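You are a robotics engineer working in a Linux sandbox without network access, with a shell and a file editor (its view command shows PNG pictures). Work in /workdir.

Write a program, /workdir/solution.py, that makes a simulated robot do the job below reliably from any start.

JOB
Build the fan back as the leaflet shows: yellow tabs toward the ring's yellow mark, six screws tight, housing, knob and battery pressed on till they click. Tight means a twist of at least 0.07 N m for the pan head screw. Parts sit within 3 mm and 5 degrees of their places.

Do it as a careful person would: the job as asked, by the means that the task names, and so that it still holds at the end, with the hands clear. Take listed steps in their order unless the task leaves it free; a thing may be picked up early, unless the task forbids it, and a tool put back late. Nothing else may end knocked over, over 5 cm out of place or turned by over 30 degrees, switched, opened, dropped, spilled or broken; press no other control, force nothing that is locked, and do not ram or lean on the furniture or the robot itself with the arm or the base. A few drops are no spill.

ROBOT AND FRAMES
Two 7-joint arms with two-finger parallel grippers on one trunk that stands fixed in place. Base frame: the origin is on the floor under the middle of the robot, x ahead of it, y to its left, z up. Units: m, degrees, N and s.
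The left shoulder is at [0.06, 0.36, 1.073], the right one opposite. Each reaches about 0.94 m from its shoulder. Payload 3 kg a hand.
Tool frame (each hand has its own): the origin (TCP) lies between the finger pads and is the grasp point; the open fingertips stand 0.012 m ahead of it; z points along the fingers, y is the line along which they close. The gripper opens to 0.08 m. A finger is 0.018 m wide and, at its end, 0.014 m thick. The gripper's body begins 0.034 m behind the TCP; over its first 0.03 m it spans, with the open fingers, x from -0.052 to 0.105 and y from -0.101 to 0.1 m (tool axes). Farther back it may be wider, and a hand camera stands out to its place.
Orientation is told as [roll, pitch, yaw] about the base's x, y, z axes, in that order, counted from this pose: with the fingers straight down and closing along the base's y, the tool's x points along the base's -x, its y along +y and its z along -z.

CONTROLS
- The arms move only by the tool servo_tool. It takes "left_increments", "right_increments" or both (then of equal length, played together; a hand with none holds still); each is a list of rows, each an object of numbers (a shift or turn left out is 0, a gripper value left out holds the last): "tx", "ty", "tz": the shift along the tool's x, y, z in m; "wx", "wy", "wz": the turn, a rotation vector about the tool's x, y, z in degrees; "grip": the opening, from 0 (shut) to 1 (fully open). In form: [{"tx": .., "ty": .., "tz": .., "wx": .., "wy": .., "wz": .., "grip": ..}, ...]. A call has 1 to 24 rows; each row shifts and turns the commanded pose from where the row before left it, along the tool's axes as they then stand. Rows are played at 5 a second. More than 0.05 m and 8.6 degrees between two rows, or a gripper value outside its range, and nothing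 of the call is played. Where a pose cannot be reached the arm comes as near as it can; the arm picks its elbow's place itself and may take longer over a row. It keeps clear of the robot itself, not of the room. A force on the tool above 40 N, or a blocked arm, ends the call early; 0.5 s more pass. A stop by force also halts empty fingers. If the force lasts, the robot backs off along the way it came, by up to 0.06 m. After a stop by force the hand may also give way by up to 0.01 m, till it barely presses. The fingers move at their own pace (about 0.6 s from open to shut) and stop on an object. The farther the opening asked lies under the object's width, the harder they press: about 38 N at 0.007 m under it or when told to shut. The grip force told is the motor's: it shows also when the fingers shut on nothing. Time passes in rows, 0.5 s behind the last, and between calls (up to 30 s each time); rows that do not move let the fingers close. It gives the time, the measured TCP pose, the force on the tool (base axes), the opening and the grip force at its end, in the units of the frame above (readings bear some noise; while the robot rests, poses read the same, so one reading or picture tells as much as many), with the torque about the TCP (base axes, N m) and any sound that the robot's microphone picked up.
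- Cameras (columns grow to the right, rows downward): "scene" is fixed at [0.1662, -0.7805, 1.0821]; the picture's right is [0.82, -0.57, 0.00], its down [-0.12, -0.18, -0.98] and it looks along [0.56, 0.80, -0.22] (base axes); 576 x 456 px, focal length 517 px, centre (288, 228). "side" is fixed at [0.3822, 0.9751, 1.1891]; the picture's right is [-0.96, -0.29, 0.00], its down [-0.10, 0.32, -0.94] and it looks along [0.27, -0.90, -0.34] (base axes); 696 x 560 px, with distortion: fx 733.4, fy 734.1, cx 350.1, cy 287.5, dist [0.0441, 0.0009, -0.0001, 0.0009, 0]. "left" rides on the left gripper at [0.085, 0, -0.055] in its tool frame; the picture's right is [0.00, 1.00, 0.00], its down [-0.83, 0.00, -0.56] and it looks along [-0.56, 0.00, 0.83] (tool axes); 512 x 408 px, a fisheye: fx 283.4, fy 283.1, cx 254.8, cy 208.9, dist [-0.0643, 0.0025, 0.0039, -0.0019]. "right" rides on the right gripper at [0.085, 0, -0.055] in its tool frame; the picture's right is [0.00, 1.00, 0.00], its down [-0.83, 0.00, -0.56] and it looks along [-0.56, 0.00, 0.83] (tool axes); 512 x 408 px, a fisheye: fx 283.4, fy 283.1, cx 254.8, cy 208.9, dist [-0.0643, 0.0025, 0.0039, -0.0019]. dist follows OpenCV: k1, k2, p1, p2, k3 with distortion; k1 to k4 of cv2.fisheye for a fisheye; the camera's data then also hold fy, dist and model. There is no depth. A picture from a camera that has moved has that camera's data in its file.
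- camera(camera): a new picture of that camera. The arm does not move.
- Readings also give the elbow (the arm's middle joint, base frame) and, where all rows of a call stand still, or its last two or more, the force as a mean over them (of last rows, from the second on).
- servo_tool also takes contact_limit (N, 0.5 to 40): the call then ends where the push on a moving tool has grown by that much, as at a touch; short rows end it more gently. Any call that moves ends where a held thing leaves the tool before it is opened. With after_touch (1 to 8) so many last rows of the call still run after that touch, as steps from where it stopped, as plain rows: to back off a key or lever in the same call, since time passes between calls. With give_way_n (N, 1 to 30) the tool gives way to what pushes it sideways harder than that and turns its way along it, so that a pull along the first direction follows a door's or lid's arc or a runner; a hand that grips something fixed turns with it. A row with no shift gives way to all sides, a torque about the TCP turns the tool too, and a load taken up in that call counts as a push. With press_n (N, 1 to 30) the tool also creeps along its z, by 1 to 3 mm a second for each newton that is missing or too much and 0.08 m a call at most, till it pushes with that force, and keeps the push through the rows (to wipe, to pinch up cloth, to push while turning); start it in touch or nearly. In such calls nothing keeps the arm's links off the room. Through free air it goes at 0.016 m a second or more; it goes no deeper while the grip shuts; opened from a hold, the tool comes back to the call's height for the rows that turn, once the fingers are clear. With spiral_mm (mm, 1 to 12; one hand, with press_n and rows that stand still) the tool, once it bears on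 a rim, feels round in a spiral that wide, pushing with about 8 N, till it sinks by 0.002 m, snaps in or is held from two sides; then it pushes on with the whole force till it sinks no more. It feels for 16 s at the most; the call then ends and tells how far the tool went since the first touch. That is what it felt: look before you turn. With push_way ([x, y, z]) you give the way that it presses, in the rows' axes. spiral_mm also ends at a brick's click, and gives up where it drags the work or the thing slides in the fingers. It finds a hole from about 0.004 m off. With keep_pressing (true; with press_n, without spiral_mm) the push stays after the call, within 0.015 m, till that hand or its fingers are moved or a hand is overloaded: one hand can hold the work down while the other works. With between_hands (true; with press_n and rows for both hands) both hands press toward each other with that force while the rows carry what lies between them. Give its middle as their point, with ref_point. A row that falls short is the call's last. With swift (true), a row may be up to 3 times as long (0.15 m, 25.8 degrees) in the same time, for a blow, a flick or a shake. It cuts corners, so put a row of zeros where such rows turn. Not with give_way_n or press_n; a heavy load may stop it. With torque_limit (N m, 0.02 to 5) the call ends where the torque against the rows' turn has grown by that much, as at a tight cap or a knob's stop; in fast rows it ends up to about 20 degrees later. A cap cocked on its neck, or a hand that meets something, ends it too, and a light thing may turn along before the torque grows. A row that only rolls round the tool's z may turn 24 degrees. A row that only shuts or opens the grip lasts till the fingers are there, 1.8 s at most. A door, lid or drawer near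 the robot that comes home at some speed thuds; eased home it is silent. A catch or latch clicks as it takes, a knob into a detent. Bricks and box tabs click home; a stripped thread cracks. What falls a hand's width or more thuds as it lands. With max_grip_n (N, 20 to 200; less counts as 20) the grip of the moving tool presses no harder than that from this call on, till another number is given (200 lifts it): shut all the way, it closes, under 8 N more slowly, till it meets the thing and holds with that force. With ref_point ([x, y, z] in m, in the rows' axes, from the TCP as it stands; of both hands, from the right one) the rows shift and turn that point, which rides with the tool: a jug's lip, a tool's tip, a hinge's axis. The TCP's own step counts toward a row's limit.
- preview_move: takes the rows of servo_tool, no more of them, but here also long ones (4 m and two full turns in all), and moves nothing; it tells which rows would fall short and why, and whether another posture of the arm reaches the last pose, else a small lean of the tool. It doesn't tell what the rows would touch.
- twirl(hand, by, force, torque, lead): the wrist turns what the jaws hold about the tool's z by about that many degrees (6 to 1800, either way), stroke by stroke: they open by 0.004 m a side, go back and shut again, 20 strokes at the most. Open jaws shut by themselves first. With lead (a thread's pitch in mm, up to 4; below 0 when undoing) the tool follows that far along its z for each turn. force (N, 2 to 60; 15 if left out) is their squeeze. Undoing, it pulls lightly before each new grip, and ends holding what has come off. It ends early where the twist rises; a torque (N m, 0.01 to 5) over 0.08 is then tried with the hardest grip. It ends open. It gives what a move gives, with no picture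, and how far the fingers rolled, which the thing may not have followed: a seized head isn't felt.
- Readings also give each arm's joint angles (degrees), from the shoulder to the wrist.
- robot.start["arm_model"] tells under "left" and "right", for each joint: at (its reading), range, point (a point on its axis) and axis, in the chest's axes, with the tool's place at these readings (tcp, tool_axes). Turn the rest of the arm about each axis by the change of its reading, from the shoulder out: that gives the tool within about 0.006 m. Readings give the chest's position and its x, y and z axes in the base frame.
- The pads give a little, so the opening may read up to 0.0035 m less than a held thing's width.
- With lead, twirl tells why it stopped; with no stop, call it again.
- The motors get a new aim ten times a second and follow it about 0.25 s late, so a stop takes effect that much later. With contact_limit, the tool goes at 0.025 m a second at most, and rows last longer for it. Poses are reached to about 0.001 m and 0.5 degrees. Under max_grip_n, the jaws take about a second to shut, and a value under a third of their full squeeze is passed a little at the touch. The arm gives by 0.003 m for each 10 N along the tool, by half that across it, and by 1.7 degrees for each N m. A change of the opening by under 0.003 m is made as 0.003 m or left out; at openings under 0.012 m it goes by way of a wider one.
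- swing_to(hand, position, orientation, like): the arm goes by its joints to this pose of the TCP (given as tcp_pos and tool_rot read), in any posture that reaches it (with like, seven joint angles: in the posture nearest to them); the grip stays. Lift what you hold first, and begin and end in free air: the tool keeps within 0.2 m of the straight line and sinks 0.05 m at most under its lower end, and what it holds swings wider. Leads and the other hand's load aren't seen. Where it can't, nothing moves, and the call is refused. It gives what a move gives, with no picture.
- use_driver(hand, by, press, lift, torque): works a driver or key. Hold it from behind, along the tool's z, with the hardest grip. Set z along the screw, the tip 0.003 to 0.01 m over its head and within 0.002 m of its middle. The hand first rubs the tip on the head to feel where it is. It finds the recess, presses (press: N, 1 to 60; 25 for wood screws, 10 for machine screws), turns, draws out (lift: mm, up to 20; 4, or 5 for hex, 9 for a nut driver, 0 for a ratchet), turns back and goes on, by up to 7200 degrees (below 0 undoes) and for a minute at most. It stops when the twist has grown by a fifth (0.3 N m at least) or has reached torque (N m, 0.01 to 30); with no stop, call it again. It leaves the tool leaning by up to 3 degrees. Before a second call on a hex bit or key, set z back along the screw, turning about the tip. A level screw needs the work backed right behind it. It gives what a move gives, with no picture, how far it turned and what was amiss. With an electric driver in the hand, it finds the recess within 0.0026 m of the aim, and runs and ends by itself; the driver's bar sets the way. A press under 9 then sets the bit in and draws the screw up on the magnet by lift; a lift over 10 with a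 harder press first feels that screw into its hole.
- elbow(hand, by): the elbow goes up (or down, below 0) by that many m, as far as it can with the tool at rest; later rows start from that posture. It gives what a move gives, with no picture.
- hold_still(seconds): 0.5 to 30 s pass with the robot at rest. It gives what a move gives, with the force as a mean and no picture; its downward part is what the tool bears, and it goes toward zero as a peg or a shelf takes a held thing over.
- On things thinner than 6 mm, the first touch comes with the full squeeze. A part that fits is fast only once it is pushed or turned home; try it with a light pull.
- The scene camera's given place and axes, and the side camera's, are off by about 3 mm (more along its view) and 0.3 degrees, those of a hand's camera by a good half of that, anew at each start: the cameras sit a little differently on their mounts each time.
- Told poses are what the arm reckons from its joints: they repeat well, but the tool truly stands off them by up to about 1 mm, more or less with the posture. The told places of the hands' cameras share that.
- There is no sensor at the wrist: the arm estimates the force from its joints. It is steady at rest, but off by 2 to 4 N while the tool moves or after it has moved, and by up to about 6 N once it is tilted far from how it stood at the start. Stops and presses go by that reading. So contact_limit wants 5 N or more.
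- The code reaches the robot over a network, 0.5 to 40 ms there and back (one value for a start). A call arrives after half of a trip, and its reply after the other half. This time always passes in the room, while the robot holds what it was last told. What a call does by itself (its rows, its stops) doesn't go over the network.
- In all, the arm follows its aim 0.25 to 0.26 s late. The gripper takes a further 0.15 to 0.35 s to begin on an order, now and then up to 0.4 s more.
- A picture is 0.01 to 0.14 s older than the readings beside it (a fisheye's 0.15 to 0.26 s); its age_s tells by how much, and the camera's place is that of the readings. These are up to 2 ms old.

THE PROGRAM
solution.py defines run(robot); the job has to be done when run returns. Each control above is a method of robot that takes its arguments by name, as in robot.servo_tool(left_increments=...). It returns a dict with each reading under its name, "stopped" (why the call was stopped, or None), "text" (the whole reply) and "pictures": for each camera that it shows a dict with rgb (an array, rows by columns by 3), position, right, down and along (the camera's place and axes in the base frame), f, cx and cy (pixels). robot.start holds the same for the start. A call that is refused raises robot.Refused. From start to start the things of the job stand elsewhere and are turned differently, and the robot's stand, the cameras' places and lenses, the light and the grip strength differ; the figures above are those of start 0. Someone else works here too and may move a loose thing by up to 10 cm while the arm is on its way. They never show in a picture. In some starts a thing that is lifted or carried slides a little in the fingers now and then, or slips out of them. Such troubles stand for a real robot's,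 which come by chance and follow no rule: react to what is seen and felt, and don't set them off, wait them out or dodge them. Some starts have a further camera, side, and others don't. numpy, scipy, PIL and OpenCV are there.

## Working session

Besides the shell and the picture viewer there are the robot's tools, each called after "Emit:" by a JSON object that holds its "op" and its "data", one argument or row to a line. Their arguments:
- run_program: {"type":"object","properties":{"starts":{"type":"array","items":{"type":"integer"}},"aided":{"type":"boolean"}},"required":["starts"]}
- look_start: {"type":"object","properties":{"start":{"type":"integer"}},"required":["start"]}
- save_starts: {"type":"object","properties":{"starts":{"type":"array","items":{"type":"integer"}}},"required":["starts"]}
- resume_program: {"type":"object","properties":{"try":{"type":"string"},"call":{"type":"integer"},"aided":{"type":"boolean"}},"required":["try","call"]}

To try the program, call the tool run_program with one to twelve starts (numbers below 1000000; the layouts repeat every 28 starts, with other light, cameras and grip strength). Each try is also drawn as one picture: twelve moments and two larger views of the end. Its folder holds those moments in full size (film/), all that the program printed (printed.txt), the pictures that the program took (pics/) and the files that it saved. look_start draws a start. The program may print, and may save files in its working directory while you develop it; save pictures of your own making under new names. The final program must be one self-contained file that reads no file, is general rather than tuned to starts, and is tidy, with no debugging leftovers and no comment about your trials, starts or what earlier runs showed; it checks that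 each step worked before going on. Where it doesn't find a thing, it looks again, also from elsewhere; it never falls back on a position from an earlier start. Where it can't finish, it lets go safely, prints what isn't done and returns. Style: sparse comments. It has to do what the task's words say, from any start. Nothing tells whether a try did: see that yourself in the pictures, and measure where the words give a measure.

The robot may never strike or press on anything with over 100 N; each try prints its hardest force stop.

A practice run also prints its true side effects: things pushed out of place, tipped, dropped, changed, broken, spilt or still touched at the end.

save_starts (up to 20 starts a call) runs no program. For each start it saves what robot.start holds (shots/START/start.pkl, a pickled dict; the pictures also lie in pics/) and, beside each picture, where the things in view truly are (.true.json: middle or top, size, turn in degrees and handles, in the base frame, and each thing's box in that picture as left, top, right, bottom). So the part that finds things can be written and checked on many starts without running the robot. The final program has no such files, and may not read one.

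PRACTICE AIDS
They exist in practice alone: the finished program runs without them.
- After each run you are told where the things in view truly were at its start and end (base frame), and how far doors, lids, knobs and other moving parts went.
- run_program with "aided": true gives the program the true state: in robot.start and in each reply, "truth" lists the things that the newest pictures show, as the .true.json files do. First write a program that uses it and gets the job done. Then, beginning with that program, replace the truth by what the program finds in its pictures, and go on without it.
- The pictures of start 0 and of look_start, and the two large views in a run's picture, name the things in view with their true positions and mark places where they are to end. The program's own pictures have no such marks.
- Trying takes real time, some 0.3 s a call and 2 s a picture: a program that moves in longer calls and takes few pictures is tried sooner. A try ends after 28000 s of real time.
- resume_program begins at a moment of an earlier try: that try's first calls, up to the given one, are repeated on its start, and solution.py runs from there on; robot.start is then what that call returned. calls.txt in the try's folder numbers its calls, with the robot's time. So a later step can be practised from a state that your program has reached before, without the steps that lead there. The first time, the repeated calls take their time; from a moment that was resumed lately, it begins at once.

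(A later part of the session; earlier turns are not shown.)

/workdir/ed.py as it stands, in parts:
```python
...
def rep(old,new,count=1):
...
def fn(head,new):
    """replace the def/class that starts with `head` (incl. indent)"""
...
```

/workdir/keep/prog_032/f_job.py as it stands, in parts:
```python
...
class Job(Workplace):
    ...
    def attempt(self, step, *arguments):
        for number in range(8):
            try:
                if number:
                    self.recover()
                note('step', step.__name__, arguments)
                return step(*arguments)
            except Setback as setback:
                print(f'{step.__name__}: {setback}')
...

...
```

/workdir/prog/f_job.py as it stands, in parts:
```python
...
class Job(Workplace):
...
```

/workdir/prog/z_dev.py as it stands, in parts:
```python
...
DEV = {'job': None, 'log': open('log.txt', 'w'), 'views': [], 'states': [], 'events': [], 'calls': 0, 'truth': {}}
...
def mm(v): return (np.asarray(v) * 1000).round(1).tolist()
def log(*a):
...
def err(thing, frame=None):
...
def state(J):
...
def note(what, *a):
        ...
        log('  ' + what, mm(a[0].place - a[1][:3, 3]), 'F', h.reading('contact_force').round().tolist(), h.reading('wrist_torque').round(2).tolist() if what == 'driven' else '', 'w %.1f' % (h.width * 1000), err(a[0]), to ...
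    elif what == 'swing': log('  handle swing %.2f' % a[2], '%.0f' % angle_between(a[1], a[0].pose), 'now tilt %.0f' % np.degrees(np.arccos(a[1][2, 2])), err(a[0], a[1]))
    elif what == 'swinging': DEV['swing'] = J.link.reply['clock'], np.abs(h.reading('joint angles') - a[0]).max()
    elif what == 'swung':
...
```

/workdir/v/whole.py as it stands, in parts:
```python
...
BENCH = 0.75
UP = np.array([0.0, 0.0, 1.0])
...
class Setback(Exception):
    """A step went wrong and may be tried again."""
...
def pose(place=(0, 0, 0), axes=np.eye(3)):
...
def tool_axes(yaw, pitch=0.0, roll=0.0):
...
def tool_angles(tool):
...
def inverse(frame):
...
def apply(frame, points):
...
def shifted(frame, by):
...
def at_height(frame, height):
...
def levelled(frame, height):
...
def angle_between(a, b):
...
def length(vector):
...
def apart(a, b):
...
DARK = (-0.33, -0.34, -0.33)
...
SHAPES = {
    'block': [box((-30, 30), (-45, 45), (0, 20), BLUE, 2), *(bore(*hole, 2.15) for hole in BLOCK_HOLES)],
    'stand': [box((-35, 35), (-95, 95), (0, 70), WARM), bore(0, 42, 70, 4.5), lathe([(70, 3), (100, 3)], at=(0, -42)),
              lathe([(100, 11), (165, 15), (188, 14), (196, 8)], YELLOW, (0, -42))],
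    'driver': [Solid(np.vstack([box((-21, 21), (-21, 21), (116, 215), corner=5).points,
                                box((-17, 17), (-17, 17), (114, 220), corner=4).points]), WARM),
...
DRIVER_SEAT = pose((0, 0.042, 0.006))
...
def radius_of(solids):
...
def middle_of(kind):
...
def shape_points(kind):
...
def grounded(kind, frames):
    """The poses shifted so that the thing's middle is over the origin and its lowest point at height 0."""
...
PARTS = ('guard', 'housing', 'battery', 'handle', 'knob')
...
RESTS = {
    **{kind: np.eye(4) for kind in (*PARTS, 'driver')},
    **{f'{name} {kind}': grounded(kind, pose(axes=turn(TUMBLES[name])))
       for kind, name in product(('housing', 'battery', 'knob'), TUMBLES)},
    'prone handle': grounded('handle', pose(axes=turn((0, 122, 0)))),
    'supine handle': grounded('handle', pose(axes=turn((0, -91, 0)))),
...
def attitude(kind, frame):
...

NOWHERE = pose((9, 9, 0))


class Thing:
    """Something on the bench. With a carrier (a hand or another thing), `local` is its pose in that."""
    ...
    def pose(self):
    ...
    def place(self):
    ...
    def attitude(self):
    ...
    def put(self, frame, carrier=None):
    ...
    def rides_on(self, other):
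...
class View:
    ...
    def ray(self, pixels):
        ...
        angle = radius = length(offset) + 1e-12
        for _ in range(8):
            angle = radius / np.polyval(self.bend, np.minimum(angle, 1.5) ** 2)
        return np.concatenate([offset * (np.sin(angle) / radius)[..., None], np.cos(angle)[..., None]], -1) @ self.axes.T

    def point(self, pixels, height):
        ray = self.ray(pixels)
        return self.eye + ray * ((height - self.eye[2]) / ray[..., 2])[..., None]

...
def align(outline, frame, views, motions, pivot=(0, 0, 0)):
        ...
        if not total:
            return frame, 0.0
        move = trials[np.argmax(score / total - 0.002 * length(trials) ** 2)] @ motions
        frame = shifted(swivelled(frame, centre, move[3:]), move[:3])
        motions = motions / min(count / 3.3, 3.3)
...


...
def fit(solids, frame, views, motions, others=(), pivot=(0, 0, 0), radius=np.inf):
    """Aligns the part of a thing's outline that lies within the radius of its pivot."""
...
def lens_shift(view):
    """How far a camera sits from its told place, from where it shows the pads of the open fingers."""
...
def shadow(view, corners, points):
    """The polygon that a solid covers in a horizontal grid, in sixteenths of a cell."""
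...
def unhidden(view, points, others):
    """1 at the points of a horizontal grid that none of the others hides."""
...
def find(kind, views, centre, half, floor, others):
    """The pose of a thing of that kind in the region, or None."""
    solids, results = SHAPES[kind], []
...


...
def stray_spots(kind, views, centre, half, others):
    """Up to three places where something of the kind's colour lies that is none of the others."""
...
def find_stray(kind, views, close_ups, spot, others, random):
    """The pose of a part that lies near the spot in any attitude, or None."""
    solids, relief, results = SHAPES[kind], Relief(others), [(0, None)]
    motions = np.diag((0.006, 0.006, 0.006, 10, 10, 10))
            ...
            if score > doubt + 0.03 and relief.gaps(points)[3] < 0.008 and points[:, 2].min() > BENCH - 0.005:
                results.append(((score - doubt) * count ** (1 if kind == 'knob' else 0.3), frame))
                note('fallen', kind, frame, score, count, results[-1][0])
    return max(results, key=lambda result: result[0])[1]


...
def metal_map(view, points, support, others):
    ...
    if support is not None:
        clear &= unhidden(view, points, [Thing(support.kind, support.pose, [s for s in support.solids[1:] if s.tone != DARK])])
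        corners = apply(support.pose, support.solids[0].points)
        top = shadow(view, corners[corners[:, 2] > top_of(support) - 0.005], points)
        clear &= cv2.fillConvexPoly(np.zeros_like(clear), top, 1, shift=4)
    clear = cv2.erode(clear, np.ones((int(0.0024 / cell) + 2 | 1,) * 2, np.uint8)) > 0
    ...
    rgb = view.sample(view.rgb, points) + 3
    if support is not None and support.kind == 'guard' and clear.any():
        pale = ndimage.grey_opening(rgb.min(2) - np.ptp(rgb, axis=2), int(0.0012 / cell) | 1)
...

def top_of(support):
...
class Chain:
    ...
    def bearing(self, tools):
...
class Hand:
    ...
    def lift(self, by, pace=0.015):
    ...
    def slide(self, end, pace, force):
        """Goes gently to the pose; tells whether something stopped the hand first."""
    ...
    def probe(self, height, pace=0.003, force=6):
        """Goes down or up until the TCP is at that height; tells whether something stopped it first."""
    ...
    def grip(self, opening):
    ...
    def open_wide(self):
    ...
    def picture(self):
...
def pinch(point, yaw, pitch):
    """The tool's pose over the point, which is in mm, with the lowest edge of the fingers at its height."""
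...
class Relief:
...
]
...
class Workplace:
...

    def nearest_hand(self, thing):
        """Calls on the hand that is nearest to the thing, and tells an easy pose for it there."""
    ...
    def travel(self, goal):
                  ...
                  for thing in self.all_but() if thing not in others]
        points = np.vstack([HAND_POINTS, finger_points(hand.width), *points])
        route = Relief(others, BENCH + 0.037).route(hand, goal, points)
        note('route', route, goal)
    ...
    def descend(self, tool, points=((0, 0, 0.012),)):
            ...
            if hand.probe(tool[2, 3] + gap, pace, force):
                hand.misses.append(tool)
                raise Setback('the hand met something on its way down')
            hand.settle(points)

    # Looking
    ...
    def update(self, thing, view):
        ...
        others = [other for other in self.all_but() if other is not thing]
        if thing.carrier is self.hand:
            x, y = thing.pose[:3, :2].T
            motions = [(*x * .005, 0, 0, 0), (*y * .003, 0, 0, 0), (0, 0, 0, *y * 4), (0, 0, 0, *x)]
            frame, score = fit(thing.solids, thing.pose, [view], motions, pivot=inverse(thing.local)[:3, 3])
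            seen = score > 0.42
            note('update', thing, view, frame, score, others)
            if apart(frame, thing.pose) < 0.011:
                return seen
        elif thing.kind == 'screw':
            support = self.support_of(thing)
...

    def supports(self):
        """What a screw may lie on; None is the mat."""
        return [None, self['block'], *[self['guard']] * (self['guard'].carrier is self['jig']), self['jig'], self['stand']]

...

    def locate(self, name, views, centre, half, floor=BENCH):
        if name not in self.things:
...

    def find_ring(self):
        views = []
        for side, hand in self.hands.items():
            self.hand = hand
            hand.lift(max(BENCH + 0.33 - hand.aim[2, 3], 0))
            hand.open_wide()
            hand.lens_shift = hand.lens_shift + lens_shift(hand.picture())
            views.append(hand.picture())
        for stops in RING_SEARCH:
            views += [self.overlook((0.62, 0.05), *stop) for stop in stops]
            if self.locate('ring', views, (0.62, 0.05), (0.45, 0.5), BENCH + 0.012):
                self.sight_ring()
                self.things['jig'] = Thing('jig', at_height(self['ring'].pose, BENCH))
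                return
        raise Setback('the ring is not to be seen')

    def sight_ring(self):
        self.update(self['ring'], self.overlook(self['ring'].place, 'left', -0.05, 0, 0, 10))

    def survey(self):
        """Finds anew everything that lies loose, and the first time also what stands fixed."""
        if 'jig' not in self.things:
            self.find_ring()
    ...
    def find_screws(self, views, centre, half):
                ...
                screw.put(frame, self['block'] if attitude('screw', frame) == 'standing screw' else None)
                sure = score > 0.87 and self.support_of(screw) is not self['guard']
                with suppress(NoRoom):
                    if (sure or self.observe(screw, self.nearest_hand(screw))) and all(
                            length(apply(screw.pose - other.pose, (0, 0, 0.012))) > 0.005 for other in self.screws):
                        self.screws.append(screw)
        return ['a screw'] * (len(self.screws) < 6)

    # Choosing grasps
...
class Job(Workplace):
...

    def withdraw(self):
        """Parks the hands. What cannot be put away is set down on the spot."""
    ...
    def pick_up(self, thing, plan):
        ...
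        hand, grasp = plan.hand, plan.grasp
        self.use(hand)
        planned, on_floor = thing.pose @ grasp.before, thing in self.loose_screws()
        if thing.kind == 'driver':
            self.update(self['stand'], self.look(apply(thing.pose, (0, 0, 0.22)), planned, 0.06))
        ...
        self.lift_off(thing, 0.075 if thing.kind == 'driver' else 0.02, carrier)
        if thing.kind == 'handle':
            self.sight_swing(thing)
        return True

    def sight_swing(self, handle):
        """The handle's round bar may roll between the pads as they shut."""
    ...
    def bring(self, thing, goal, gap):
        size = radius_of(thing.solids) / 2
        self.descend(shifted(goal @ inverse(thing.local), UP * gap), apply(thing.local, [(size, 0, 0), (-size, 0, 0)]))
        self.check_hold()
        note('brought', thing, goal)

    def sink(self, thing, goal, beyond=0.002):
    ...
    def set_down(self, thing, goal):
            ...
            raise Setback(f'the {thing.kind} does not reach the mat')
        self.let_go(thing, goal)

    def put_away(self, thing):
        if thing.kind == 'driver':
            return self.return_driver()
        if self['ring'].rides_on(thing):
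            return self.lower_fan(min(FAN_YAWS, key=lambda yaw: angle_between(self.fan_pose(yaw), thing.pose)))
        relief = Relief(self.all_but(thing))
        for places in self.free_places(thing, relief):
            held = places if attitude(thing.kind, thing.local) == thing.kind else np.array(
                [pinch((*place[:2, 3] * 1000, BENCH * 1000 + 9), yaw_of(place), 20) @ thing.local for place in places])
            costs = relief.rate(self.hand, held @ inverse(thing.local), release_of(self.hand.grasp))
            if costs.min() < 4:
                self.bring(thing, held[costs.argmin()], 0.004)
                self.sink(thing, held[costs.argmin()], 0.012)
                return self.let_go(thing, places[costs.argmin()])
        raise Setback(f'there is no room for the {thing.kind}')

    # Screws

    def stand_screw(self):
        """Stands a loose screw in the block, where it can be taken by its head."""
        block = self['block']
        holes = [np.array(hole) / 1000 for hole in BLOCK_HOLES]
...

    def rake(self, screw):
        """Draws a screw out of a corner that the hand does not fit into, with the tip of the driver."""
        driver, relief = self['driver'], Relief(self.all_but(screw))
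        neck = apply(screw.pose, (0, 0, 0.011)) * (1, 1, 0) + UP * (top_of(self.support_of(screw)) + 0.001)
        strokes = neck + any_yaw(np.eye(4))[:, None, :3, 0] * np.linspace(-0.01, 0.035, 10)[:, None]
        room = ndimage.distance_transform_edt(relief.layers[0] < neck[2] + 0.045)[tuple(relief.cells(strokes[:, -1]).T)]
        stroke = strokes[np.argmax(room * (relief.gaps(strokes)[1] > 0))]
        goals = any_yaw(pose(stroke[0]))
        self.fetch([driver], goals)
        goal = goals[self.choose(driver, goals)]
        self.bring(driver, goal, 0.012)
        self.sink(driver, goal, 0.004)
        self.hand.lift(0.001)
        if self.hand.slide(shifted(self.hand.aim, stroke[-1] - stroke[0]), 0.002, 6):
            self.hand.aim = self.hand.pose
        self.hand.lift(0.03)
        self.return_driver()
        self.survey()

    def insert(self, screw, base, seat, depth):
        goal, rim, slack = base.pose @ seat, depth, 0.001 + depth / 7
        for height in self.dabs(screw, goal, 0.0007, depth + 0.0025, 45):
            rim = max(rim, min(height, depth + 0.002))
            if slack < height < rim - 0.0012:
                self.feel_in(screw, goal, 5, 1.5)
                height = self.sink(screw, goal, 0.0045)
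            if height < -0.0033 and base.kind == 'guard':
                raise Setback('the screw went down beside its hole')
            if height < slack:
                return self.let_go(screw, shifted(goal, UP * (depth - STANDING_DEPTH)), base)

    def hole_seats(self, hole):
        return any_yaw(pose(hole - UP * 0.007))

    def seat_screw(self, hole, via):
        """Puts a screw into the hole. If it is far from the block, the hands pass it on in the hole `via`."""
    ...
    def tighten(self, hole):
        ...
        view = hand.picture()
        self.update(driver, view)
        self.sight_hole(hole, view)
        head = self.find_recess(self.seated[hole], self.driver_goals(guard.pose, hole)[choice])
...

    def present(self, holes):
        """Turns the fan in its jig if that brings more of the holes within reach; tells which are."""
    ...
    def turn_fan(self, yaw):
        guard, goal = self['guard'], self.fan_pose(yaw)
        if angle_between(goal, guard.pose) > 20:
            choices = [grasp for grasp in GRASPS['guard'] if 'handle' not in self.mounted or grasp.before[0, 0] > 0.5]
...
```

```bash
cd /workdir && export OMP_NUM_THREADS=1 OPENBLAS_NUM_THREADS=1 && cat > e4.py <<'E'
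from ed import *
fn('    def locate(','''
    def locate(self, thing, views, centre, half, floor=BENCH):
        if thing.lost:
            thing.put(find(thing.kind.replace('stand', 'full stand'), views, centre, half, floor, self.all_but()))
''')
rep('''    """The pose of a thing of that kind in the region, or None."""''','''    """The pose of a thing of that kind in the region."""''')
rep('''            return frame
    return None
''','''            return frame
    return NOWHERE
''')
fn('    def find_ring(','''
    def find_ring(self):
        ring, jig, views = self['ring'], self['jig'], []
        for hand in self.hands.values():
            self.hand = hand
            hand.lift(max(BENCH + 0.33 - hand.aim[2, 3], 0))
            hand.open_wide()
            hand.lens_shift = hand.lens_shift + lens_shift(hand.picture())
            views.append(hand.picture())
        for stops in RING_SEARCH:
            views += [self.overlook((0.62, 0.05), *stop) for stop in stops]
            self.locate(ring, views, (0.62, 0.05), (0.45, 0.5), BENCH + 0.012)
            if not ring.lost:
                view = self.sight_ring()
                jig.put(at_height(ring.pose, BENCH))
                self.update(jig, view)
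                return
        raise Setback('the ring is not to be seen')
''')
fn('    def sight_ring(','''
    def sight_ring(self):
        view = self.overlook(self['ring'].place, 'left', -0.05, 0, 0, 10)
        self.update(self['ring'], view)
        return view
''')
fn('    def survey(','''
    def survey(self, scatter=0.0):
        """Finds anew everything that lies loose, and the first time also what stands fixed."""
        if self['jig'].lost:
            self.find_ring()
        for part in self.loose_parts():
            part.put(NOWHERE)
        self.screws = [screw for screw in self.screws if screw.carrier]
        middle, views = self['jig'].place[:2], []
        left, right, whole = (middle + (0, 0.3), (0.35, 0.4)), (middle - (0, 0.3), (0.35, 0.35)), (middle, (0.35, 0.7))
        for again, stops in enumerate(PART_SEARCH):
            views += [self.overlook(self.random.normal(middle, scatter), *stop) for stop in stops]
            for name in ('stand', 'block', *PARTS):
                self.locate(self[name], views, *(whole if again else left if name == 'guard' else right))
            if self['driver'].lost and not self['stand'].lost:
                self['driver'].put(self['stand'].pose @ DRIVER_SEAT)
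            for part in self.loose_parts():
                if part.lost and again:
                    spots = stray_spots(part.kind, views, middle + (0.04, 0), (0.245, 0.56), self.all_but(part))
                    any(self.examine(part, spot, views) for spot in spots)
                elif part is self.handled and not part.lost:
                    self.examine(part, apply(part.pose, middle_of(part.kind)), views)
            missing = [thing.kind for thing in self.all_but() if thing.lost]
            if not missing:
                self.map_floor(views)
                self.find_screws(views, *whole)
                if len(self.screws) == 6:
                    return
        if missing:
            raise Setback(f'not to be seen: {", ".join(missing)}')

    def examine(self, part, spot, views=()):
        """Looks from three sides at a part that may lie in any attitude; tells whether it was found."""
        near, others = self.nearest_hand(spot), self.all_but(part)
        close_ups = [self.look(spot, pose(spot, tool_axes(tool_angles(near)[2] + yaw, 10)), 0.17 + radius_of(part.solids) / 2)
                     for yaw in (-80, 0, 80)]
        frame = find_stray(part.kind, list(views), close_ups, spot, others, self.random)
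        note('examined', part, frame)
        if frame is not NOWHERE:
            part.put(frame)
        return frame is not NOWHERE
''')
rep('''    """The pose of a part that lies near the spot in any attitude, or None."""
    solids, relief, results = SHAPES[kind], Relief(others), [(0, None)]''','''    """The pose of a part that lies near the spot in any attitude."""
    solids, relief, results = SHAPES[kind], Relief(others), [(0, NOWHERE)]''')
rep('''                results.append(((score - doubt) * count ** (1 if kind == 'knob' else 0.3), frame))
''','''                results.append(((score - doubt) * count ** (1 if kind == 'knob' else 0.3), settled(kind, frame)))
''')
rep('''NOWHERE = pose((9, 9, 0))
''','''def settled(kind, frame):
    """The pose made level if it is about that of a part lying flat on the mat."""
    rest = RESTS[attitude(kind, frame)]
    ground = frame @ inverse(rest)
    return levelled(ground, BENCH) @ rest if ground[2, 3] < BENCH + 0.004 else frame


NOWHERE = pose((9, 9, 0))
''')
fn('    def nearest_hand(','''
    def nearest_hand(self, point):
        """Calls on the hand that is nearest to the point, and tells an easy pose for it there."""
        self.use(min(self.hands.values(), key=lambda hand: length(hand.chain.shoulder - point)))
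        return pose(point, tool_axes(self.hand.chain.bearing(pose(point)), -15))
''')
rep("self.nearest_hand(screw)","self.nearest_hand(screw.place)")
rep('''        return ['a screw'] * (len(self.screws) < 6)
''','')
rep('''        return [None, self['block'], *[self['guard']] * (self['guard'].carrier is self['jig']), self['jig'], self['stand']]''',
'''        fan = [self['guard']] * (self['guard'].carrier is self['jig']) + [self['ring']]
        return [None, self['block'], self['jig'], *fan, self['stand']]''')
# metal map on the ring's ledge
rep('''        clear &= unhidden(view, points, [Thing(support.kind, support.pose, [s for s in support.solids[1:] if s.tone != DARK])])
        corners = apply(support.pose, support.solids[0].points)
        top = shadow(view, corners[corners[:, 2] > top_of(support) - 0.005], points)
''','''        clear &= unhidden(view, points, [Thing(support.kind, support.pose, [s for s in support.solids[1:] if s.tone != DARK])])
        corners = apply(support.pose, shape_points('ring') if support.kind == 'ring' else support.solids[0].points)
        top = shadow(view, corners[corners[:, 2] > top_of(support) - 0.005], points)
''')
rep("    if support is not None and support.kind == 'guard' and clear.any():","    if support is not None and support.kind in ('guard', 'ring') and clear.any():")
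rep("sure = score > 0.87 and self.support_of(screw) is not self['guard']","sure = score > 0.87 and self.support_of(screw) in (None, self['block'])")
# job
rep('''        for _ in range(8):
            try:
                if self.in_doubt:
                    self.recover()
                    self.survey()
                    self.in_doubt = False
''','''        for number in range(8):
            try:
                if self.in_doubt:
                    self.recover()
                    self.take_stock(0.03 * (number > 1))
                    self.in_doubt = False
''')
rep('''    def withdraw(self):''','''    def take_stock(self, scatter=0.0):
        """Looks at everything anew. A screw that vanished over a hole is taken to be in it; the driver will feel that."""
        self.survey(scatter)
        guard, screw = self['guard'], self.handled
        if self.tight and guard.carrier is None:
            self.turn_fan(self.nearest_yaw())
        for hole in set(RING_HOLES + HANDLE_HOLES) - set(self.seated) if len(self.screws) == 5 else ():
            if screw and screw.kind == 'screw' and length((screw.place - apply(guard.pose, hole))[:2]) < 0.025:
                self.screws.append(screw)
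                screw.put(guard.pose @ pose(hole - UP * STANDING_DEPTH), guard)
        if len(self.screws) < 6:
            raise Setback('a screw is not to be seen')

    def withdraw(self):''')
rep('''        self.use(hand)
        planned, on_floor''','''        self.use(hand)
        self.handled = thing
        planned, on_floor''')
rep('''            hand.misses.append(tool)
            raise Setback(f'the grasp on the {thing.kind} failed')''','''            hand.misses.append(tool)
            if thing.kind == 'screw':
                thing.put(thing.pose)
            raise Setback(f'the grasp on the {thing.kind} failed')''')
rep('''        self.let_go(thing, goal)

    def put_away''','''        self.let_go(thing, goal)
        if thing.kind in PARTS and goal[2, 2] < 0.9999 and not self.examine(thing, apply(goal, middle_of(thing.kind))):
            raise Setback(f'the {thing.kind} is not where it was laid')

    def put_away''')
fn('    def put_away(','''
    def put_away(self, thing):
        if thing.kind == 'driver':
            return self.return_driver()
        if self['ring'].rides_on(thing):
            return self.lower_fan(self.nearest_yaw())
        hand, relief = self.hand, Relief(self.all_but(thing))
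        if thing.kind == 'screw':
            tool = pinch((0, 0, 0), 0, 20)
        else:
            tool = hand.grasp.after if hand.grasp.after[2, 2] < -0.68 else grounded(thing.kind, PITCHED_TOOLS[-1] @ thing.local) @ hand.grasp.after
        for places in self.free_places(thing, relief):
            tools = np.array([levelled(place, BENCH) @ tool for place in places])
            costs = relief.rate(hand, tools, release_of(hand.grasp))
            if costs.min() < 4:
                self.travel(shifted(tools[costs.argmin()], UP * 0.06))
                if hand.probe(tools[0, 2, 3] - 0.004, 0.003, 7) and hand.aim[2, 3] > tools[0, 2, 3] + 0.014:
                    hand.probe(tools[0, 2, 3] - 0.004, 0.003, 9)
                return self.let_go(thing, places[costs.argmin()])
        raise Setback(f'there is no room for the {thing.kind}')
''')
rep('''    def present(self, holes):''','''    def nearest_yaw(self):
        return min(FAN_YAWS, key=lambda yaw: angle_between(self.fan_pose(yaw), self['guard'].pose))

    def present(self, holes):''')
rep("        if angle_between(goal, guard.pose) > 20:","        if angle_between(goal, guard.pose) > 20 or guard.carrier is None:")
fn('    def rake(','''
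    def rake(self, screw):
        """Draws a screw out of a place where the hand cannot take it, with the tip of the driver."""
        driver = self['driver']
        others = [*self.all_but(screw, driver), Thing('driver', driver.pose)]
        for _ in range(12):
            start, way = self.way_out(screw, Relief(others))
            goals = any_yaw(pose(start))
            if driver.carrier is None:
                self.fetch([driver], goals)
            hand, goal = self.hand, goals[self.choose(driver, goals)]
            self.bring(driver, goal, 0.012)
            self.sink(driver, goal, 0.004)
            hand.lift(0.001)
            if hand.slide(shifted(hand.aim, way * 0.035), 0.002, 6):
                hand.aim = hand.pose
            hand.lift(0.03)
            screw.put(shifted(screw.pose, way * 0.014))
            if not self.observe(screw, hand.aim) or self.takings(screw, others)[0].cost < 4:
                break
        self.return_driver()
        self.take_stock()

    def way_out(self, screw, relief):
        """Where to set the driver's tip behind a screw, and the way to the nearest spot that is easy to reach."""
        neck = apply(screw.pose, (0, 0, 0.011)) * (1, 1, 0) + UP * (top_of(self.support_of(screw)) + 0.001)
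        ways, distances = any_yaw(np.eye(4))[:, :3, 0], np.arange(-0.01, 0.15, 0.005)
        paths = neck + ways[:, None] * distances[:, None]
        free = np.cumprod(relief.gaps(paths[:, :, None])[1] > 0, 1)[:, 6::4]
        tools = np.array([pinch((0, 0, 0), yaw, pitch) for yaw in range(0, 360, 45) for pitch in (0, 30)])
        tools = np.array([shifted(tools, spot) for spot in paths[:, 6::4].reshape(-1, 3)]).reshape(-1, 4, 4)
        costs = np.min([relief.rate(hand, tools, 0.025).reshape(*free.shape, -1).min(2) for hand in self.hands.values()], 0)
        way = ways[np.argmin((np.minimum(costs, 9) + distances[6::4] * 30 + 20 * (1 - free)).min(1))]
        return neck - way * 0.01, way
''')
# in-hand sight
rep('''        if thing.carrier is self.hand:
            x, y = thing.pose[:3, :2].T
            motions = [(*x * .005, 0, 0, 0), (*y * .003, 0, 0, 0), (0, 0, 0, *y * 4), (0, 0, 0, *x)]
            frame, score = fit(thing.solids, thing.pose, [view], motions, pivot=inverse(thing.local)[:3, 3])
            seen = score > 0.42
            note('update', thing, view, frame, score, others)
            if apart(frame, thing.pose) < 0.011:
                return seen
        elif thing.kind == 'screw':''','''        if thing.kind == 'screw':''')
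rep('''    def supports(self):''','''    def sight_load(self, view):
        """Corrects the pose of what the hand holds if it has clearly moved in the fingers."""
        load, closing = self.load(), self.hand.pose[:3, 1]
        across = np.cross(closing, UP)
        motions = {
            'driver': [(*across * .005, 0, 0, 0), (*closing * .003, 0, 0, 0), (0, 0, 0, *closing * 4), (0, 0, 0, *across)],
            'handle': [(*across * .005, 0, 0, 0), (*UP * .008, 0, 0, 0), (0, 0, 0, *load.pose[:3, 1] * 28)],
        }.get(load.kind, [(*across * .006, 0, 0, 0), (*UP * .01, 0, 0, 0), (0, 0, 0, *closing * 8), (*closing * .001, 0, 0, 0)])
        frame, score = fit(load.solids, load.pose, [view], motions, pivot=inverse(load.local)[:3, 3])
        moved = length(apply(frame - load.pose, shape_points(load.kind))).max()
        note('held', load, view, frame, score, moved)
        if score > 0.42 and moved > (0.011 if load.kind == 'driver' else 0.004):
            load.put(frame, self.hand)

    def supports(self):''')
fn('    def sight_swing(','')
rep('''        if thing.kind == 'handle':
            self.sight_swing(thing)
''','''        if thing.attitude == 'handle':
            self.sight_load(hand.picture())
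''')
rep("        self.update(driver, view)\n","        self.sight_load(view)\n")
rep('''        size = radius_of(thing.solids) / 2
        self.descend(''','''        size = radius_of(thing.solids) / 2
        if thing.kind in PARTS:
            self.travel(shifted(goal @ inverse(thing.local), UP * (gap + 0.05)))
            self.sight_load(self.hand.picture())
        self.descend(''')
rep('''        points = np.vstack([HAND_POINTS, finger_points(hand.width), *points])
''','''        points = np.vstack([HAND_POINTS, finger_points(hand.width), *(np.vstack([held, held + (0, 0, 0.01)]) for held in points)])
''')
rep("    elif what == 'swing': log('  handle swing %.2f' % a[2], '%.0f' % angle_between(a[1], a[0].pose), 'now tilt %.0f' % np.degrees(np.arccos(a[1][2, 2])), err(a[0], a[1]))\n",
"""    elif what == 'held':
        log('  held', a[0].kind, 'v%d %.2f' % (a[1].number, a[3]), 'moved', mm(a[4]), mm(a[2][:3, 3] - a[0].place), '%.1f' % angle_between(a[2], a[0].pose), err(a[0], a[2]))
        DEV['events'].append(dict(what=what, index=J.all_but().index(a[0]), view=a[1].number, frame=a[2], score=a[3], **state(J)))
    elif what == 'fallen': DEV.setdefault('fallen', []).append((round(float(a[4]), 2), attitude(a[0], a[1])[:3], round(float(a[2]), 2)))
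    elif what == 'examined': log('  examined', attitude(a[0].kind, a[1]), 'v%d' % (len(DEV['views']) - 3), mm(a[1][:3, 3]), 'tilt %.0f' % np.degrees(np.arccos(np.clip(a[1][2, 2], -1, 1))), err(a[0], a[1]), sorted(DEV.pop('fallen', []), reverse=True)[:3])
""")
E
python e4.py && python -m pyflakes v/whole.py 2>/dev/null | head; python -c "import lib"; cat lg; cat exp/onguard.py | head -5
```

```text
#!/bin/bash
# lg RUN [fromcall [tocall]]
awk -v a=${2:-0} -v b=${3:-99999} '$1>=a && $1<=b' /workdir/runs/$1/log.txt | grep -v "  find \|  spots\|  screws \|it sank and bears" | sed -E "s/\(the readings are from after the stop\)//; s/; the commanded pose is now the measured one//; s/yaw -?0.0 //; s/tilt 0 ?//; s/\['tiperr//; s/'\]//; s/^([0-9]+) [0-9]+ +/\1 /; s/\.0?([], ])/\1/g; s/, / /g; s/ +/ /g; s/-0([] ])/0\1/g; s/\[ /[/g; s/([[ -])0\./\1./g" | cut -c1-170

def build(self):
    self.attempt(self.mount, 'guard')
    guard = self['guard']; rng = np.random.default_rng(int(guard.place[0] * 1e6))
    def shake(k):
```

```bash
cd /workdir && export OMP_NUM_THREADS=1 OPENBLAS_NUM_THREADS=1 && python - <<'E'
from ed import *
rep('''        hand, relief = self.hand, Relief(self.all_but(thing))
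        if thing.kind == 'screw':
            tool = pinch((0, 0, 0), 0, 20)
        else:
            tool = hand.grasp.after if hand.grasp.after[2, 2] < -0.68 else grounded(thing.kind, PITCHED_TOOLS[-1] @ thing.local) @ hand.grasp.after
''','''        hand, relief, tool = self.hand, Relief(self.all_but(thing)), inverse(thing.local)
        if thing.kind == 'screw' or tool[2, 2] > -0.68:
            tool = pinch((0, 0, 0), 0, 20)
            tool = shifted(tool, -UP * apply(tool @ thing.local, shape_points(thing.kind))[:, 2].min(initial=0))
''')
E
cat > exp/tumble.py <<'E'

def build(self):
    self.attempt(self.left_to_do)
    rng = np.random.default_rng(int(self['guard'].place[0] * 1e7)); todo = set(PARTS)
    def drop(name):
        part = self[name]
        if name not in todo: return
        plan = self.takings(part, self.all_but(part))[0]
        if not plan.hand or not self.pick_up(part, plan): return
        todo.discard(name); big = name == 'guard'
        wild = rng.random() < .7 and not big; t = rng.uniform(.25, .9) if big else rng.uniform(.05, .4)
        p = part.place + (self['jig'].place - part.place) * t; p[2] = BENCH + .13 + .06 * t + rng.uniform(0, .03)
        tools = np.array([pose(p + UP * up, tool_axes(y, 44 if wild else tool_angles(self.hand.pose)[1], 0)) for y in range(0, 360, 30) for up in (0, .03)])
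        c = Relief(self.all_but(part)).rate(self.hand, tools, 0.08) + rng.uniform(0, .5, len(tools))
        self.travel(tools[c.argmin()]); log('drop', name, wild, round(t, 2))
        self.hand.grip(0.08); self.hand.lift(.03); self.hand.grip(0)
        raise Setback('test drop')
    for name in ('guard', 'handle', 'housing', 'knob', 'battery'):
        self.attempt(drop, name); self.attempt(self.mount, name)
Job.build = build
E
python build.py dev exp=tumble
```

```text
2287 lines
```

Emit:
{"op": "run_program", "data": {
  "starts": [2,13,19,17],
  "aided": true
}}

```text
start 2: the program ran to its end; ended at 462 s after 361 calls; force stops 0; side effects: none; picture: runs/042_start2/film.png
truly, at the start (base frame, m): domed wire guard middle [0.604, 0.462, 0.787], turned -51.0 degrees; short carry handle middle [0.706, -0.098, 0.773], turned -94.0 degrees; pan head screw middle [0.637, -0.151, 0.753], turned -16.0 degrees; pan head screw middle [0.403, -0.112, 0.754], turned 26.0 degrees; pan head screw middle [0.456, -0.176, 0.754], turned -32.0 degrees; pan head screw middle [0.657, -0.34, 0.754], turned 94.0 degrees; pan head screw middle [0.624, -0.212, 0.753], turned -116.0 degrees; control housing middle [0.593, -0.279, 0.766], turned -171.0 degrees; ribbed speed knob middle [0.487, -0.099, 0.758], turned -105.0 degrees; small battery middle [0.456, -0.263, 0.772], turned -66.0 degrees; electric cross screwdriver middle [0.729, -0.233, 0.909], turned -90.0 degrees; cross screwdriver middle [0.73, -0.316, 0.851], turned -90.0 degrees; way bar (green end pushed in: it drives in; red: o middle [0.724, -0.233, 0.858], slid to 0.005 (shut -0.005, open 0.005); electric cross screwdriver shaft middle [0.73, -0.233, 0.805], turned to -0.0 degrees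 (shut 0.0, open 360.0); rim ring middle [0.605, 0.1, 0.778], turned -90.0 degrees; leaflet middle [0.943, 0.038, 0.883], turned -94.0 degrees
truly, at the end (base frame, m): domed wire guard middle [0.605, 0.247, 0.817], turned 121.0 degrees; short carry handle middle [0.706, -0.098, 0.773], turned -94.0 degrees; pan head screw middle [0.637, -0.151, 0.753], turned -16.0 degrees; pan head screw middle [0.403, -0.112, 0.754], turned 26.0 degrees; pan head screw middle [0.788, -0.058, 0.754], turned 135.0 degrees; pan head screw middle [0.456, -0.176, 0.754], turned -32.0 degrees; pan head screw middle [0.657, -0.34, 0.754], turned 94.0 degrees; pan head screw middle [0.624, -0.212, 0.753], turned -116.0 degrees; control housing middle [0.593, -0.279, 0.766], turned -171.0 degrees; ribbed speed knob middle [0.487, -0.099, 0.758], turned -105.0 degrees; small battery middle [0.456, -0.263, 0.772], turned -66.0 degrees; rim ring middle [0.605, 0.1, 0.778], turned -90.0 degrees; leaflet middle [0.943, 0.038, 0.883], turned -94.0 degrees; electric cross screwdriver middle [0.729, -0.233, 0.909], turned -90.0 degrees
truly, parts that move: way bar (green end pushed in: it drives in; red: o slides from -5 (shut) to 5 (open) mm: 5 at the start, 5 to 5 on the way, 5 at the end; electric cross screwdriver shaft turns from 0 (shut) to 360 (open) degrees: -0 at the start, -0 to -0 on the way, -0 at the end
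drop: test drop
drop: not to be seen: guard
drop: not to be seen: guard
drop: not to be seen: guard

start 13: the program ran to its end; ended at 910 s after 655 calls; force stops 0; side effects: none; picture: runs/042_start13/film.png
truly, at the start (base frame, m): domed wire guard middle [0.799, 0.456, 0.787], turned -74.0 degrees; short carry handle middle [0.892, -0.088, 0.773], turned 78.0 degrees; pan head screw middle [0.605, -0.087, 0.754], turned 9.0 degrees; pan head screw middle [0.584, -0.173, 0.754], turned -95.0 degrees; pan head screw middle [0.643, -0.113, 0.754], turned -123.0 degrees; pan head screw middle [0.586, -0.254, 0.754], turned 122.0 degrees; control housing middle [0.771, -0.273, 0.766], turned -95.0 degrees; ribbed speed knob middle [0.671, -0.208, 0.758], turned -102.0 degrees; small battery middle [0.647, -0.405, 0.772], turned 100.0 degrees; rim ring middle [0.755, 0.1, 0.778], turned -90.0 degrees; electric cross screwdriver middle [0.879, -0.233, 0.909], turned -90.0 degrees; cross screwdriver middle [0.88, -0.316, 0.851], turned -90.0 degrees; way bar (green end pushed in: it drives in; red: o middle [0.874, -0.233, 0.858], slid to 0.005 (shut -0.005, open 0.005)
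truly, at the end (base frame, m): domed wire guard middle [0.753, 0.101, 0.822], turned -90.0 degrees; short carry handle middle [0.926, -0.09, 0.773], turned -107.0 degrees; pan head screw middle [0.807, -0.127, 0.754], turned -54.0 degrees; pan head screw middle [0.605, -0.087, 0.754], turned 9.0 degrees; pan head screw middle [0.584, -0.173, 0.754], turned -95.0 degrees; pan head screw middle [0.643, -0.113, 0.754], turned -123.0 degrees; pan head screw middle [0.586, -0.254, 0.754], turned 122.0 degrees; pan head screw middle [0.795, -0.092, 0.754], turned 8.0 degrees; control housing middle [0.771, -0.273, 0.766], turned -95.0 degrees; ribbed speed knob middle [0.671, -0.208, 0.758], turned -102.0 degrees; small battery middle [0.647, -0.405, 0.772], turned 100.0 degrees; electric cross screwdriver middle [0.879, -0.233, 0.909], turned -90.0 degrees; way bar (green end pushed in: it drives in; red: o middle [0.874, -0.233, 0.858], slid to 0.005 (shut -0.005, open 0.005); cross screwdriver middle [0.88, -0.316, 0.851], turned -90.0 degrees; electric cross screwdriver shaft middle [0.88, -0.233, 0.805], turned to -0.0 degrees (shut 0.0, open 360.0); rim ring middle [0.753, 0.1, 0.778], turned -90.0 degrees
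truly, parts that move: way bar (green end pushed in: it drives in; red: o slides from -5 (shut) to 5 (open) mm: 5 at the start, 5 to 5 on the way, 5 at the end; electric cross screwdriver shaft turns from 0 (shut) to 360 (open) degrees: -0 at the start, -0 to -0 on the way, -0 at the end
drop: test drop
drop: test drop
mount: the grasp on the handle failed
mount: the handle is not where it should be
mount: the right arm fell short
mount: the right arm fell short
mount: the right arm fell short

start 19: the program ran to its end; ended at 694 s after 494 calls; force stops 0; side effects: none; picture: runs/042_start19/film.png
truly, at the start (base frame, m): domed wire guard middle [0.694, 0.422, 0.787], turned -127.0 degrees; short carry handle middle [0.791, -0.124, 0.773], turned -90.0 degrees; pan head screw middle [0.771, -0.072, 0.754], turned -125.0 degrees; pan head screw middle [0.585, -0.272, 0.754], turned -163.0 degrees; pan head screw middle [0.617, -0.177, 0.754], turned -84.0 degrees; pan head screw middle [0.766, -0.177, 0.754], turned -73.0 degrees; pan head screw middle [0.869, -0.08, 0.754], turned 125.0 degrees; control housing middle [0.719, -0.263, 0.766], turned -84.0 degrees; ribbed speed knob middle [0.529, -0.226, 0.758], turned -112.0 degrees; small battery middle [0.598, -0.342, 0.772], turned -92.0 degrees; electric cross screwdriver middle [0.829, -0.233, 0.909], turned -90.0 degrees; cross screwdriver middle [0.83, -0.316, 0.851], turned -90.0 degrees; rim ring middle [0.705, 0.1, 0.778], turned -90.0 degrees; way bar (green end pushed in: it drives in; red: o middle [0.824, -0.233, 0.858], slid to 0.005 (shut -0.005, open 0.005); electric cross screwdriver shaft middle [0.83, -0.233, 0.805], turned to -0.0 degrees (shut 0.0, open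 360.0)
truly, at the end (base frame, m): domed wire guard middle [0.707, 0.1, 0.822], turned -90.0 degrees; short carry handle middle [0.817, -0.056, 0.76], turned 111.0 degrees; pan head screw middle [0.771, -0.072, 0.753], turned -178.0 degrees; pan head screw middle [0.585, -0.272, 0.754], turned -163.0 degrees; pan head screw middle [0.617, -0.177, 0.754], turned -84.0 degrees; pan head screw middle [0.846, -0.085, 0.753], turned 33.0 degrees; pan head screw middle [0.767, -0.177, 0.753], turned -20.0 degrees; pan head screw middle [0.869, -0.08, 0.754], turned 125.0 degrees; control housing middle [0.719, -0.263, 0.766], turned -84.0 degrees; ribbed speed knob middle [0.529, -0.226, 0.758], turned -112.0 degrees; small battery middle [0.598, -0.342, 0.772], turned -92.0 degrees; way bar (green end pushed in: it drives in; red: o middle [0.824, -0.233, 0.858], slid to 0.005 (shut -0.005, open 0.005); electric cross screwdriver shaft middle [0.83, -0.233, 0.805], turned to -0.0 degrees (shut 0.0, open 360.0); electric cross screwdriver middle [0.829, -0.233, 0.909], turned -90.0 degrees; rim ring middle [0.707, 0.099, 0.778], turned -90.0 degrees; leaflet middle [0.992, 0.043, 0.883], turned -91.0 degrees
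truly, parts that move: way bar (green end pushed in: it drives in; red: o slides from -5 (shut) to 5 (open) mm: 5 at the start, 5 to 5 on the way, 5 at the end; electric cross screwdriver shaft turns from 0 (shut) to 360 (open) degrees: -0 at the start, -0 to -0 on the way, -0 at the end
drop: test drop
drop: test drop
drop: a screw is not to be seen

    self.fetch([part], base.pose @ seats)
    ~~~~~~~~~~^^^^^^^^^^^^^^^^^^^^^^^^^^^
  File "solution.py", line 1712, in fetch
    thing, plan, straight = self.next_move(candidates, goals)
                            ~~~~~~~~~~~~~~^^^^^^^^^^^^^^^^^^^
  File "solution.py", line 1693, in next_move
    other, detour = self.shifting(thing, goals)
                    ~~~~~~~~~~~~~^^^^^^^^^^^^^^
  File "solution.py", line 1703, in shifting
    for other in self.blockers(thing):
                 ~~~~~~~~~~~~~^^^^^^^
  File "solution.py", line 1562, in blockers
    hemmed_in = self.takings(thing, self.all_but(thing))[0]
                ~~~~~~~~~~~~^^^^^^^^^^^^^^^^^^^^^^^^^^^^
  File "solution.py", line 1543, in takings
    tools, _, _, openings, risks = map(np.array, zip(*(grasp for grasp, _ in drawn)))
    ^^^^^^^^^^^^^^^^^^^^^^^^^^^^
ValueError: not enough values to unpack (expected 5, got 0)

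start 17: the program ran to its end; ended at 1051 s after 711 calls; force stops 8, the hardest at 40 N; side effects: none; picture: runs/042_start17/film.png
truly, at the start (base frame, m): domed wire guard middle [0.524, 0.42, 0.787], turned 9.0 degrees; short carry handle middle [0.63, -0.156, 0.773], turned -131.0 degrees; pan head screw middle [0.601, -0.239, 0.754], turned 30.0 degrees; pan head screw middle [0.488, -0.253, 0.754], turned -35.0 degrees; pan head screw middle [0.461, -0.345, 0.754], turned -91.0 degrees; pan head screw middle [0.74, -0.038, 0.753], turned 5.0 degrees; pan head screw middle [0.728, -0.139, 0.754], turned -19.0 degrees; pan head screw middle [0.398, -0.286, 0.753], turned -108.0 degrees; control housing middle [0.566, -0.35, 0.766], turned -106.0 degrees; ribbed speed knob middle [0.373, -0.328, 0.758], turned 162.0 degrees; small battery middle [0.439, -0.162, 0.772], turned 81.0 degrees; electric cross screwdriver middle [0.679, -0.283, 0.909], turned -90.0 degrees; cross screwdriver middle [0.68, -0.366, 0.851], turned -90.0 degrees; way bar (green end pushed in: it drives in; red: o middle [0.674, -0.283, 0.858], slid to 0.005 (shut -0.005, open 0.005); rim ring middle [0.555, 0.05, 0.778], turned -90.0 degrees; electric cross screwdriver shaft middle [0.68, -0.283, 0.805], turned to -0.0 degrees (shut 0.0, open 360.0)
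truly, at the end (base frame, m): domed wire guard middle [0.556, 0.05, 0.822], turned -90.0 degrees; short carry handle middle [0.65, -0.155, 0.755], turned 114.0 degrees; pan head screw middle [0.601, -0.239, 0.754], turned 30.0 degrees; pan head screw middle [0.488, -0.253, 0.754], turned -35.0 degrees; pan head screw middle [0.461, -0.345, 0.754], turned -91.0 degrees; pan head screw middle [0.74, -0.038, 0.753], turned 5.0 degrees; pan head screw middle [0.728, -0.139, 0.754], turned -19.0 degrees; pan head screw middle [0.398, -0.286, 0.753], turned -108.0 degrees; control housing middle [0.566, -0.35, 0.766], turned -106.0 degrees; ribbed speed knob middle [0.373, -0.328, 0.758], turned 162.0 degrees; small battery middle [0.439, -0.162, 0.772], turned 81.0 degrees; way bar (green end pushed in: it drives in; red: o middle [0.674, -0.283, 0.858], slid to 0.005 (shut -0.005, open 0.005); electric cross screwdriver middle [0.679, -0.283, 0.909], turned -90.0 degrees; electric cross screwdriver shaft middle [0.68, -0.283, 0.805], turned to -0.0 degrees (shut 0.0, open 360.0); cross screwdriver middle [0.68, -0.366, 0.851], turned -90.0 degrees; rim ring middle [0.557, 0.05, 0.778], turned -90.0 degrees
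truly, parts that move: way bar (green end pushed in: it drives in; red: o slides from -5 (shut) to 5 (open) mm: 5 at the start, 5 to 5 on the way, 5 at the end; electric cross screwdriver shaft turns from 0 (shut) to 360 (open) degrees: -0 at the start, -0 to -0 on the way, -0 at the end
drop: stopped in row 5 (left hand): the held thing left the tool; the commanded pose is now the measured one
drop: stopped (left hand): the held thing left the tool; the commanded pose is now the measured one
mount: the guard does not go into its place
mount: the guard does not go into its place
drop: test drop
mount: the handle is not where it should be
mount: the handle is not where it should be

    self.fetch([part], base.pose @ seats)
    ~~~~~~~~~~^^^^^^^^^^^^^^^^^^^^^^^^^^^
  File "solution.py", line 1712, in fetch
    thing, plan, straight = self.next_move(candidates, goals)
                            ~~~~~~~~~~~~~~^^^^^^^^^^^^^^^^^^^
  File "solution.py", line 1693, in next_move
    other, detour = self.shifting(thing, goals)
                    ~~~~~~~~~~~~~^^^^^^^^^^^^^^
  File "solution.py", line 1703, in shifting
    for other in self.blockers(thing):
                 ~~~~~~~~~~~~~^^^^^^^
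  File "solution.py", line 1562, in blockers
    hemmed_in = self.takings(thing, self.all_but(thing))[0]
                ~~~~~~~~~~~~^^^^^^^^^^^^^^^^^^^^^^^^^^^^
  File "solution.py", line 1543, in takings
    tools, _, _, openings, risks = map(np.array, zip(*(grasp for grasp, _ in drawn)))
    ^^^^^^^^^^^^^^^^^^^^^^^^^^^^
ValueError: not enough values to unpack (expected 5, got 0)
```

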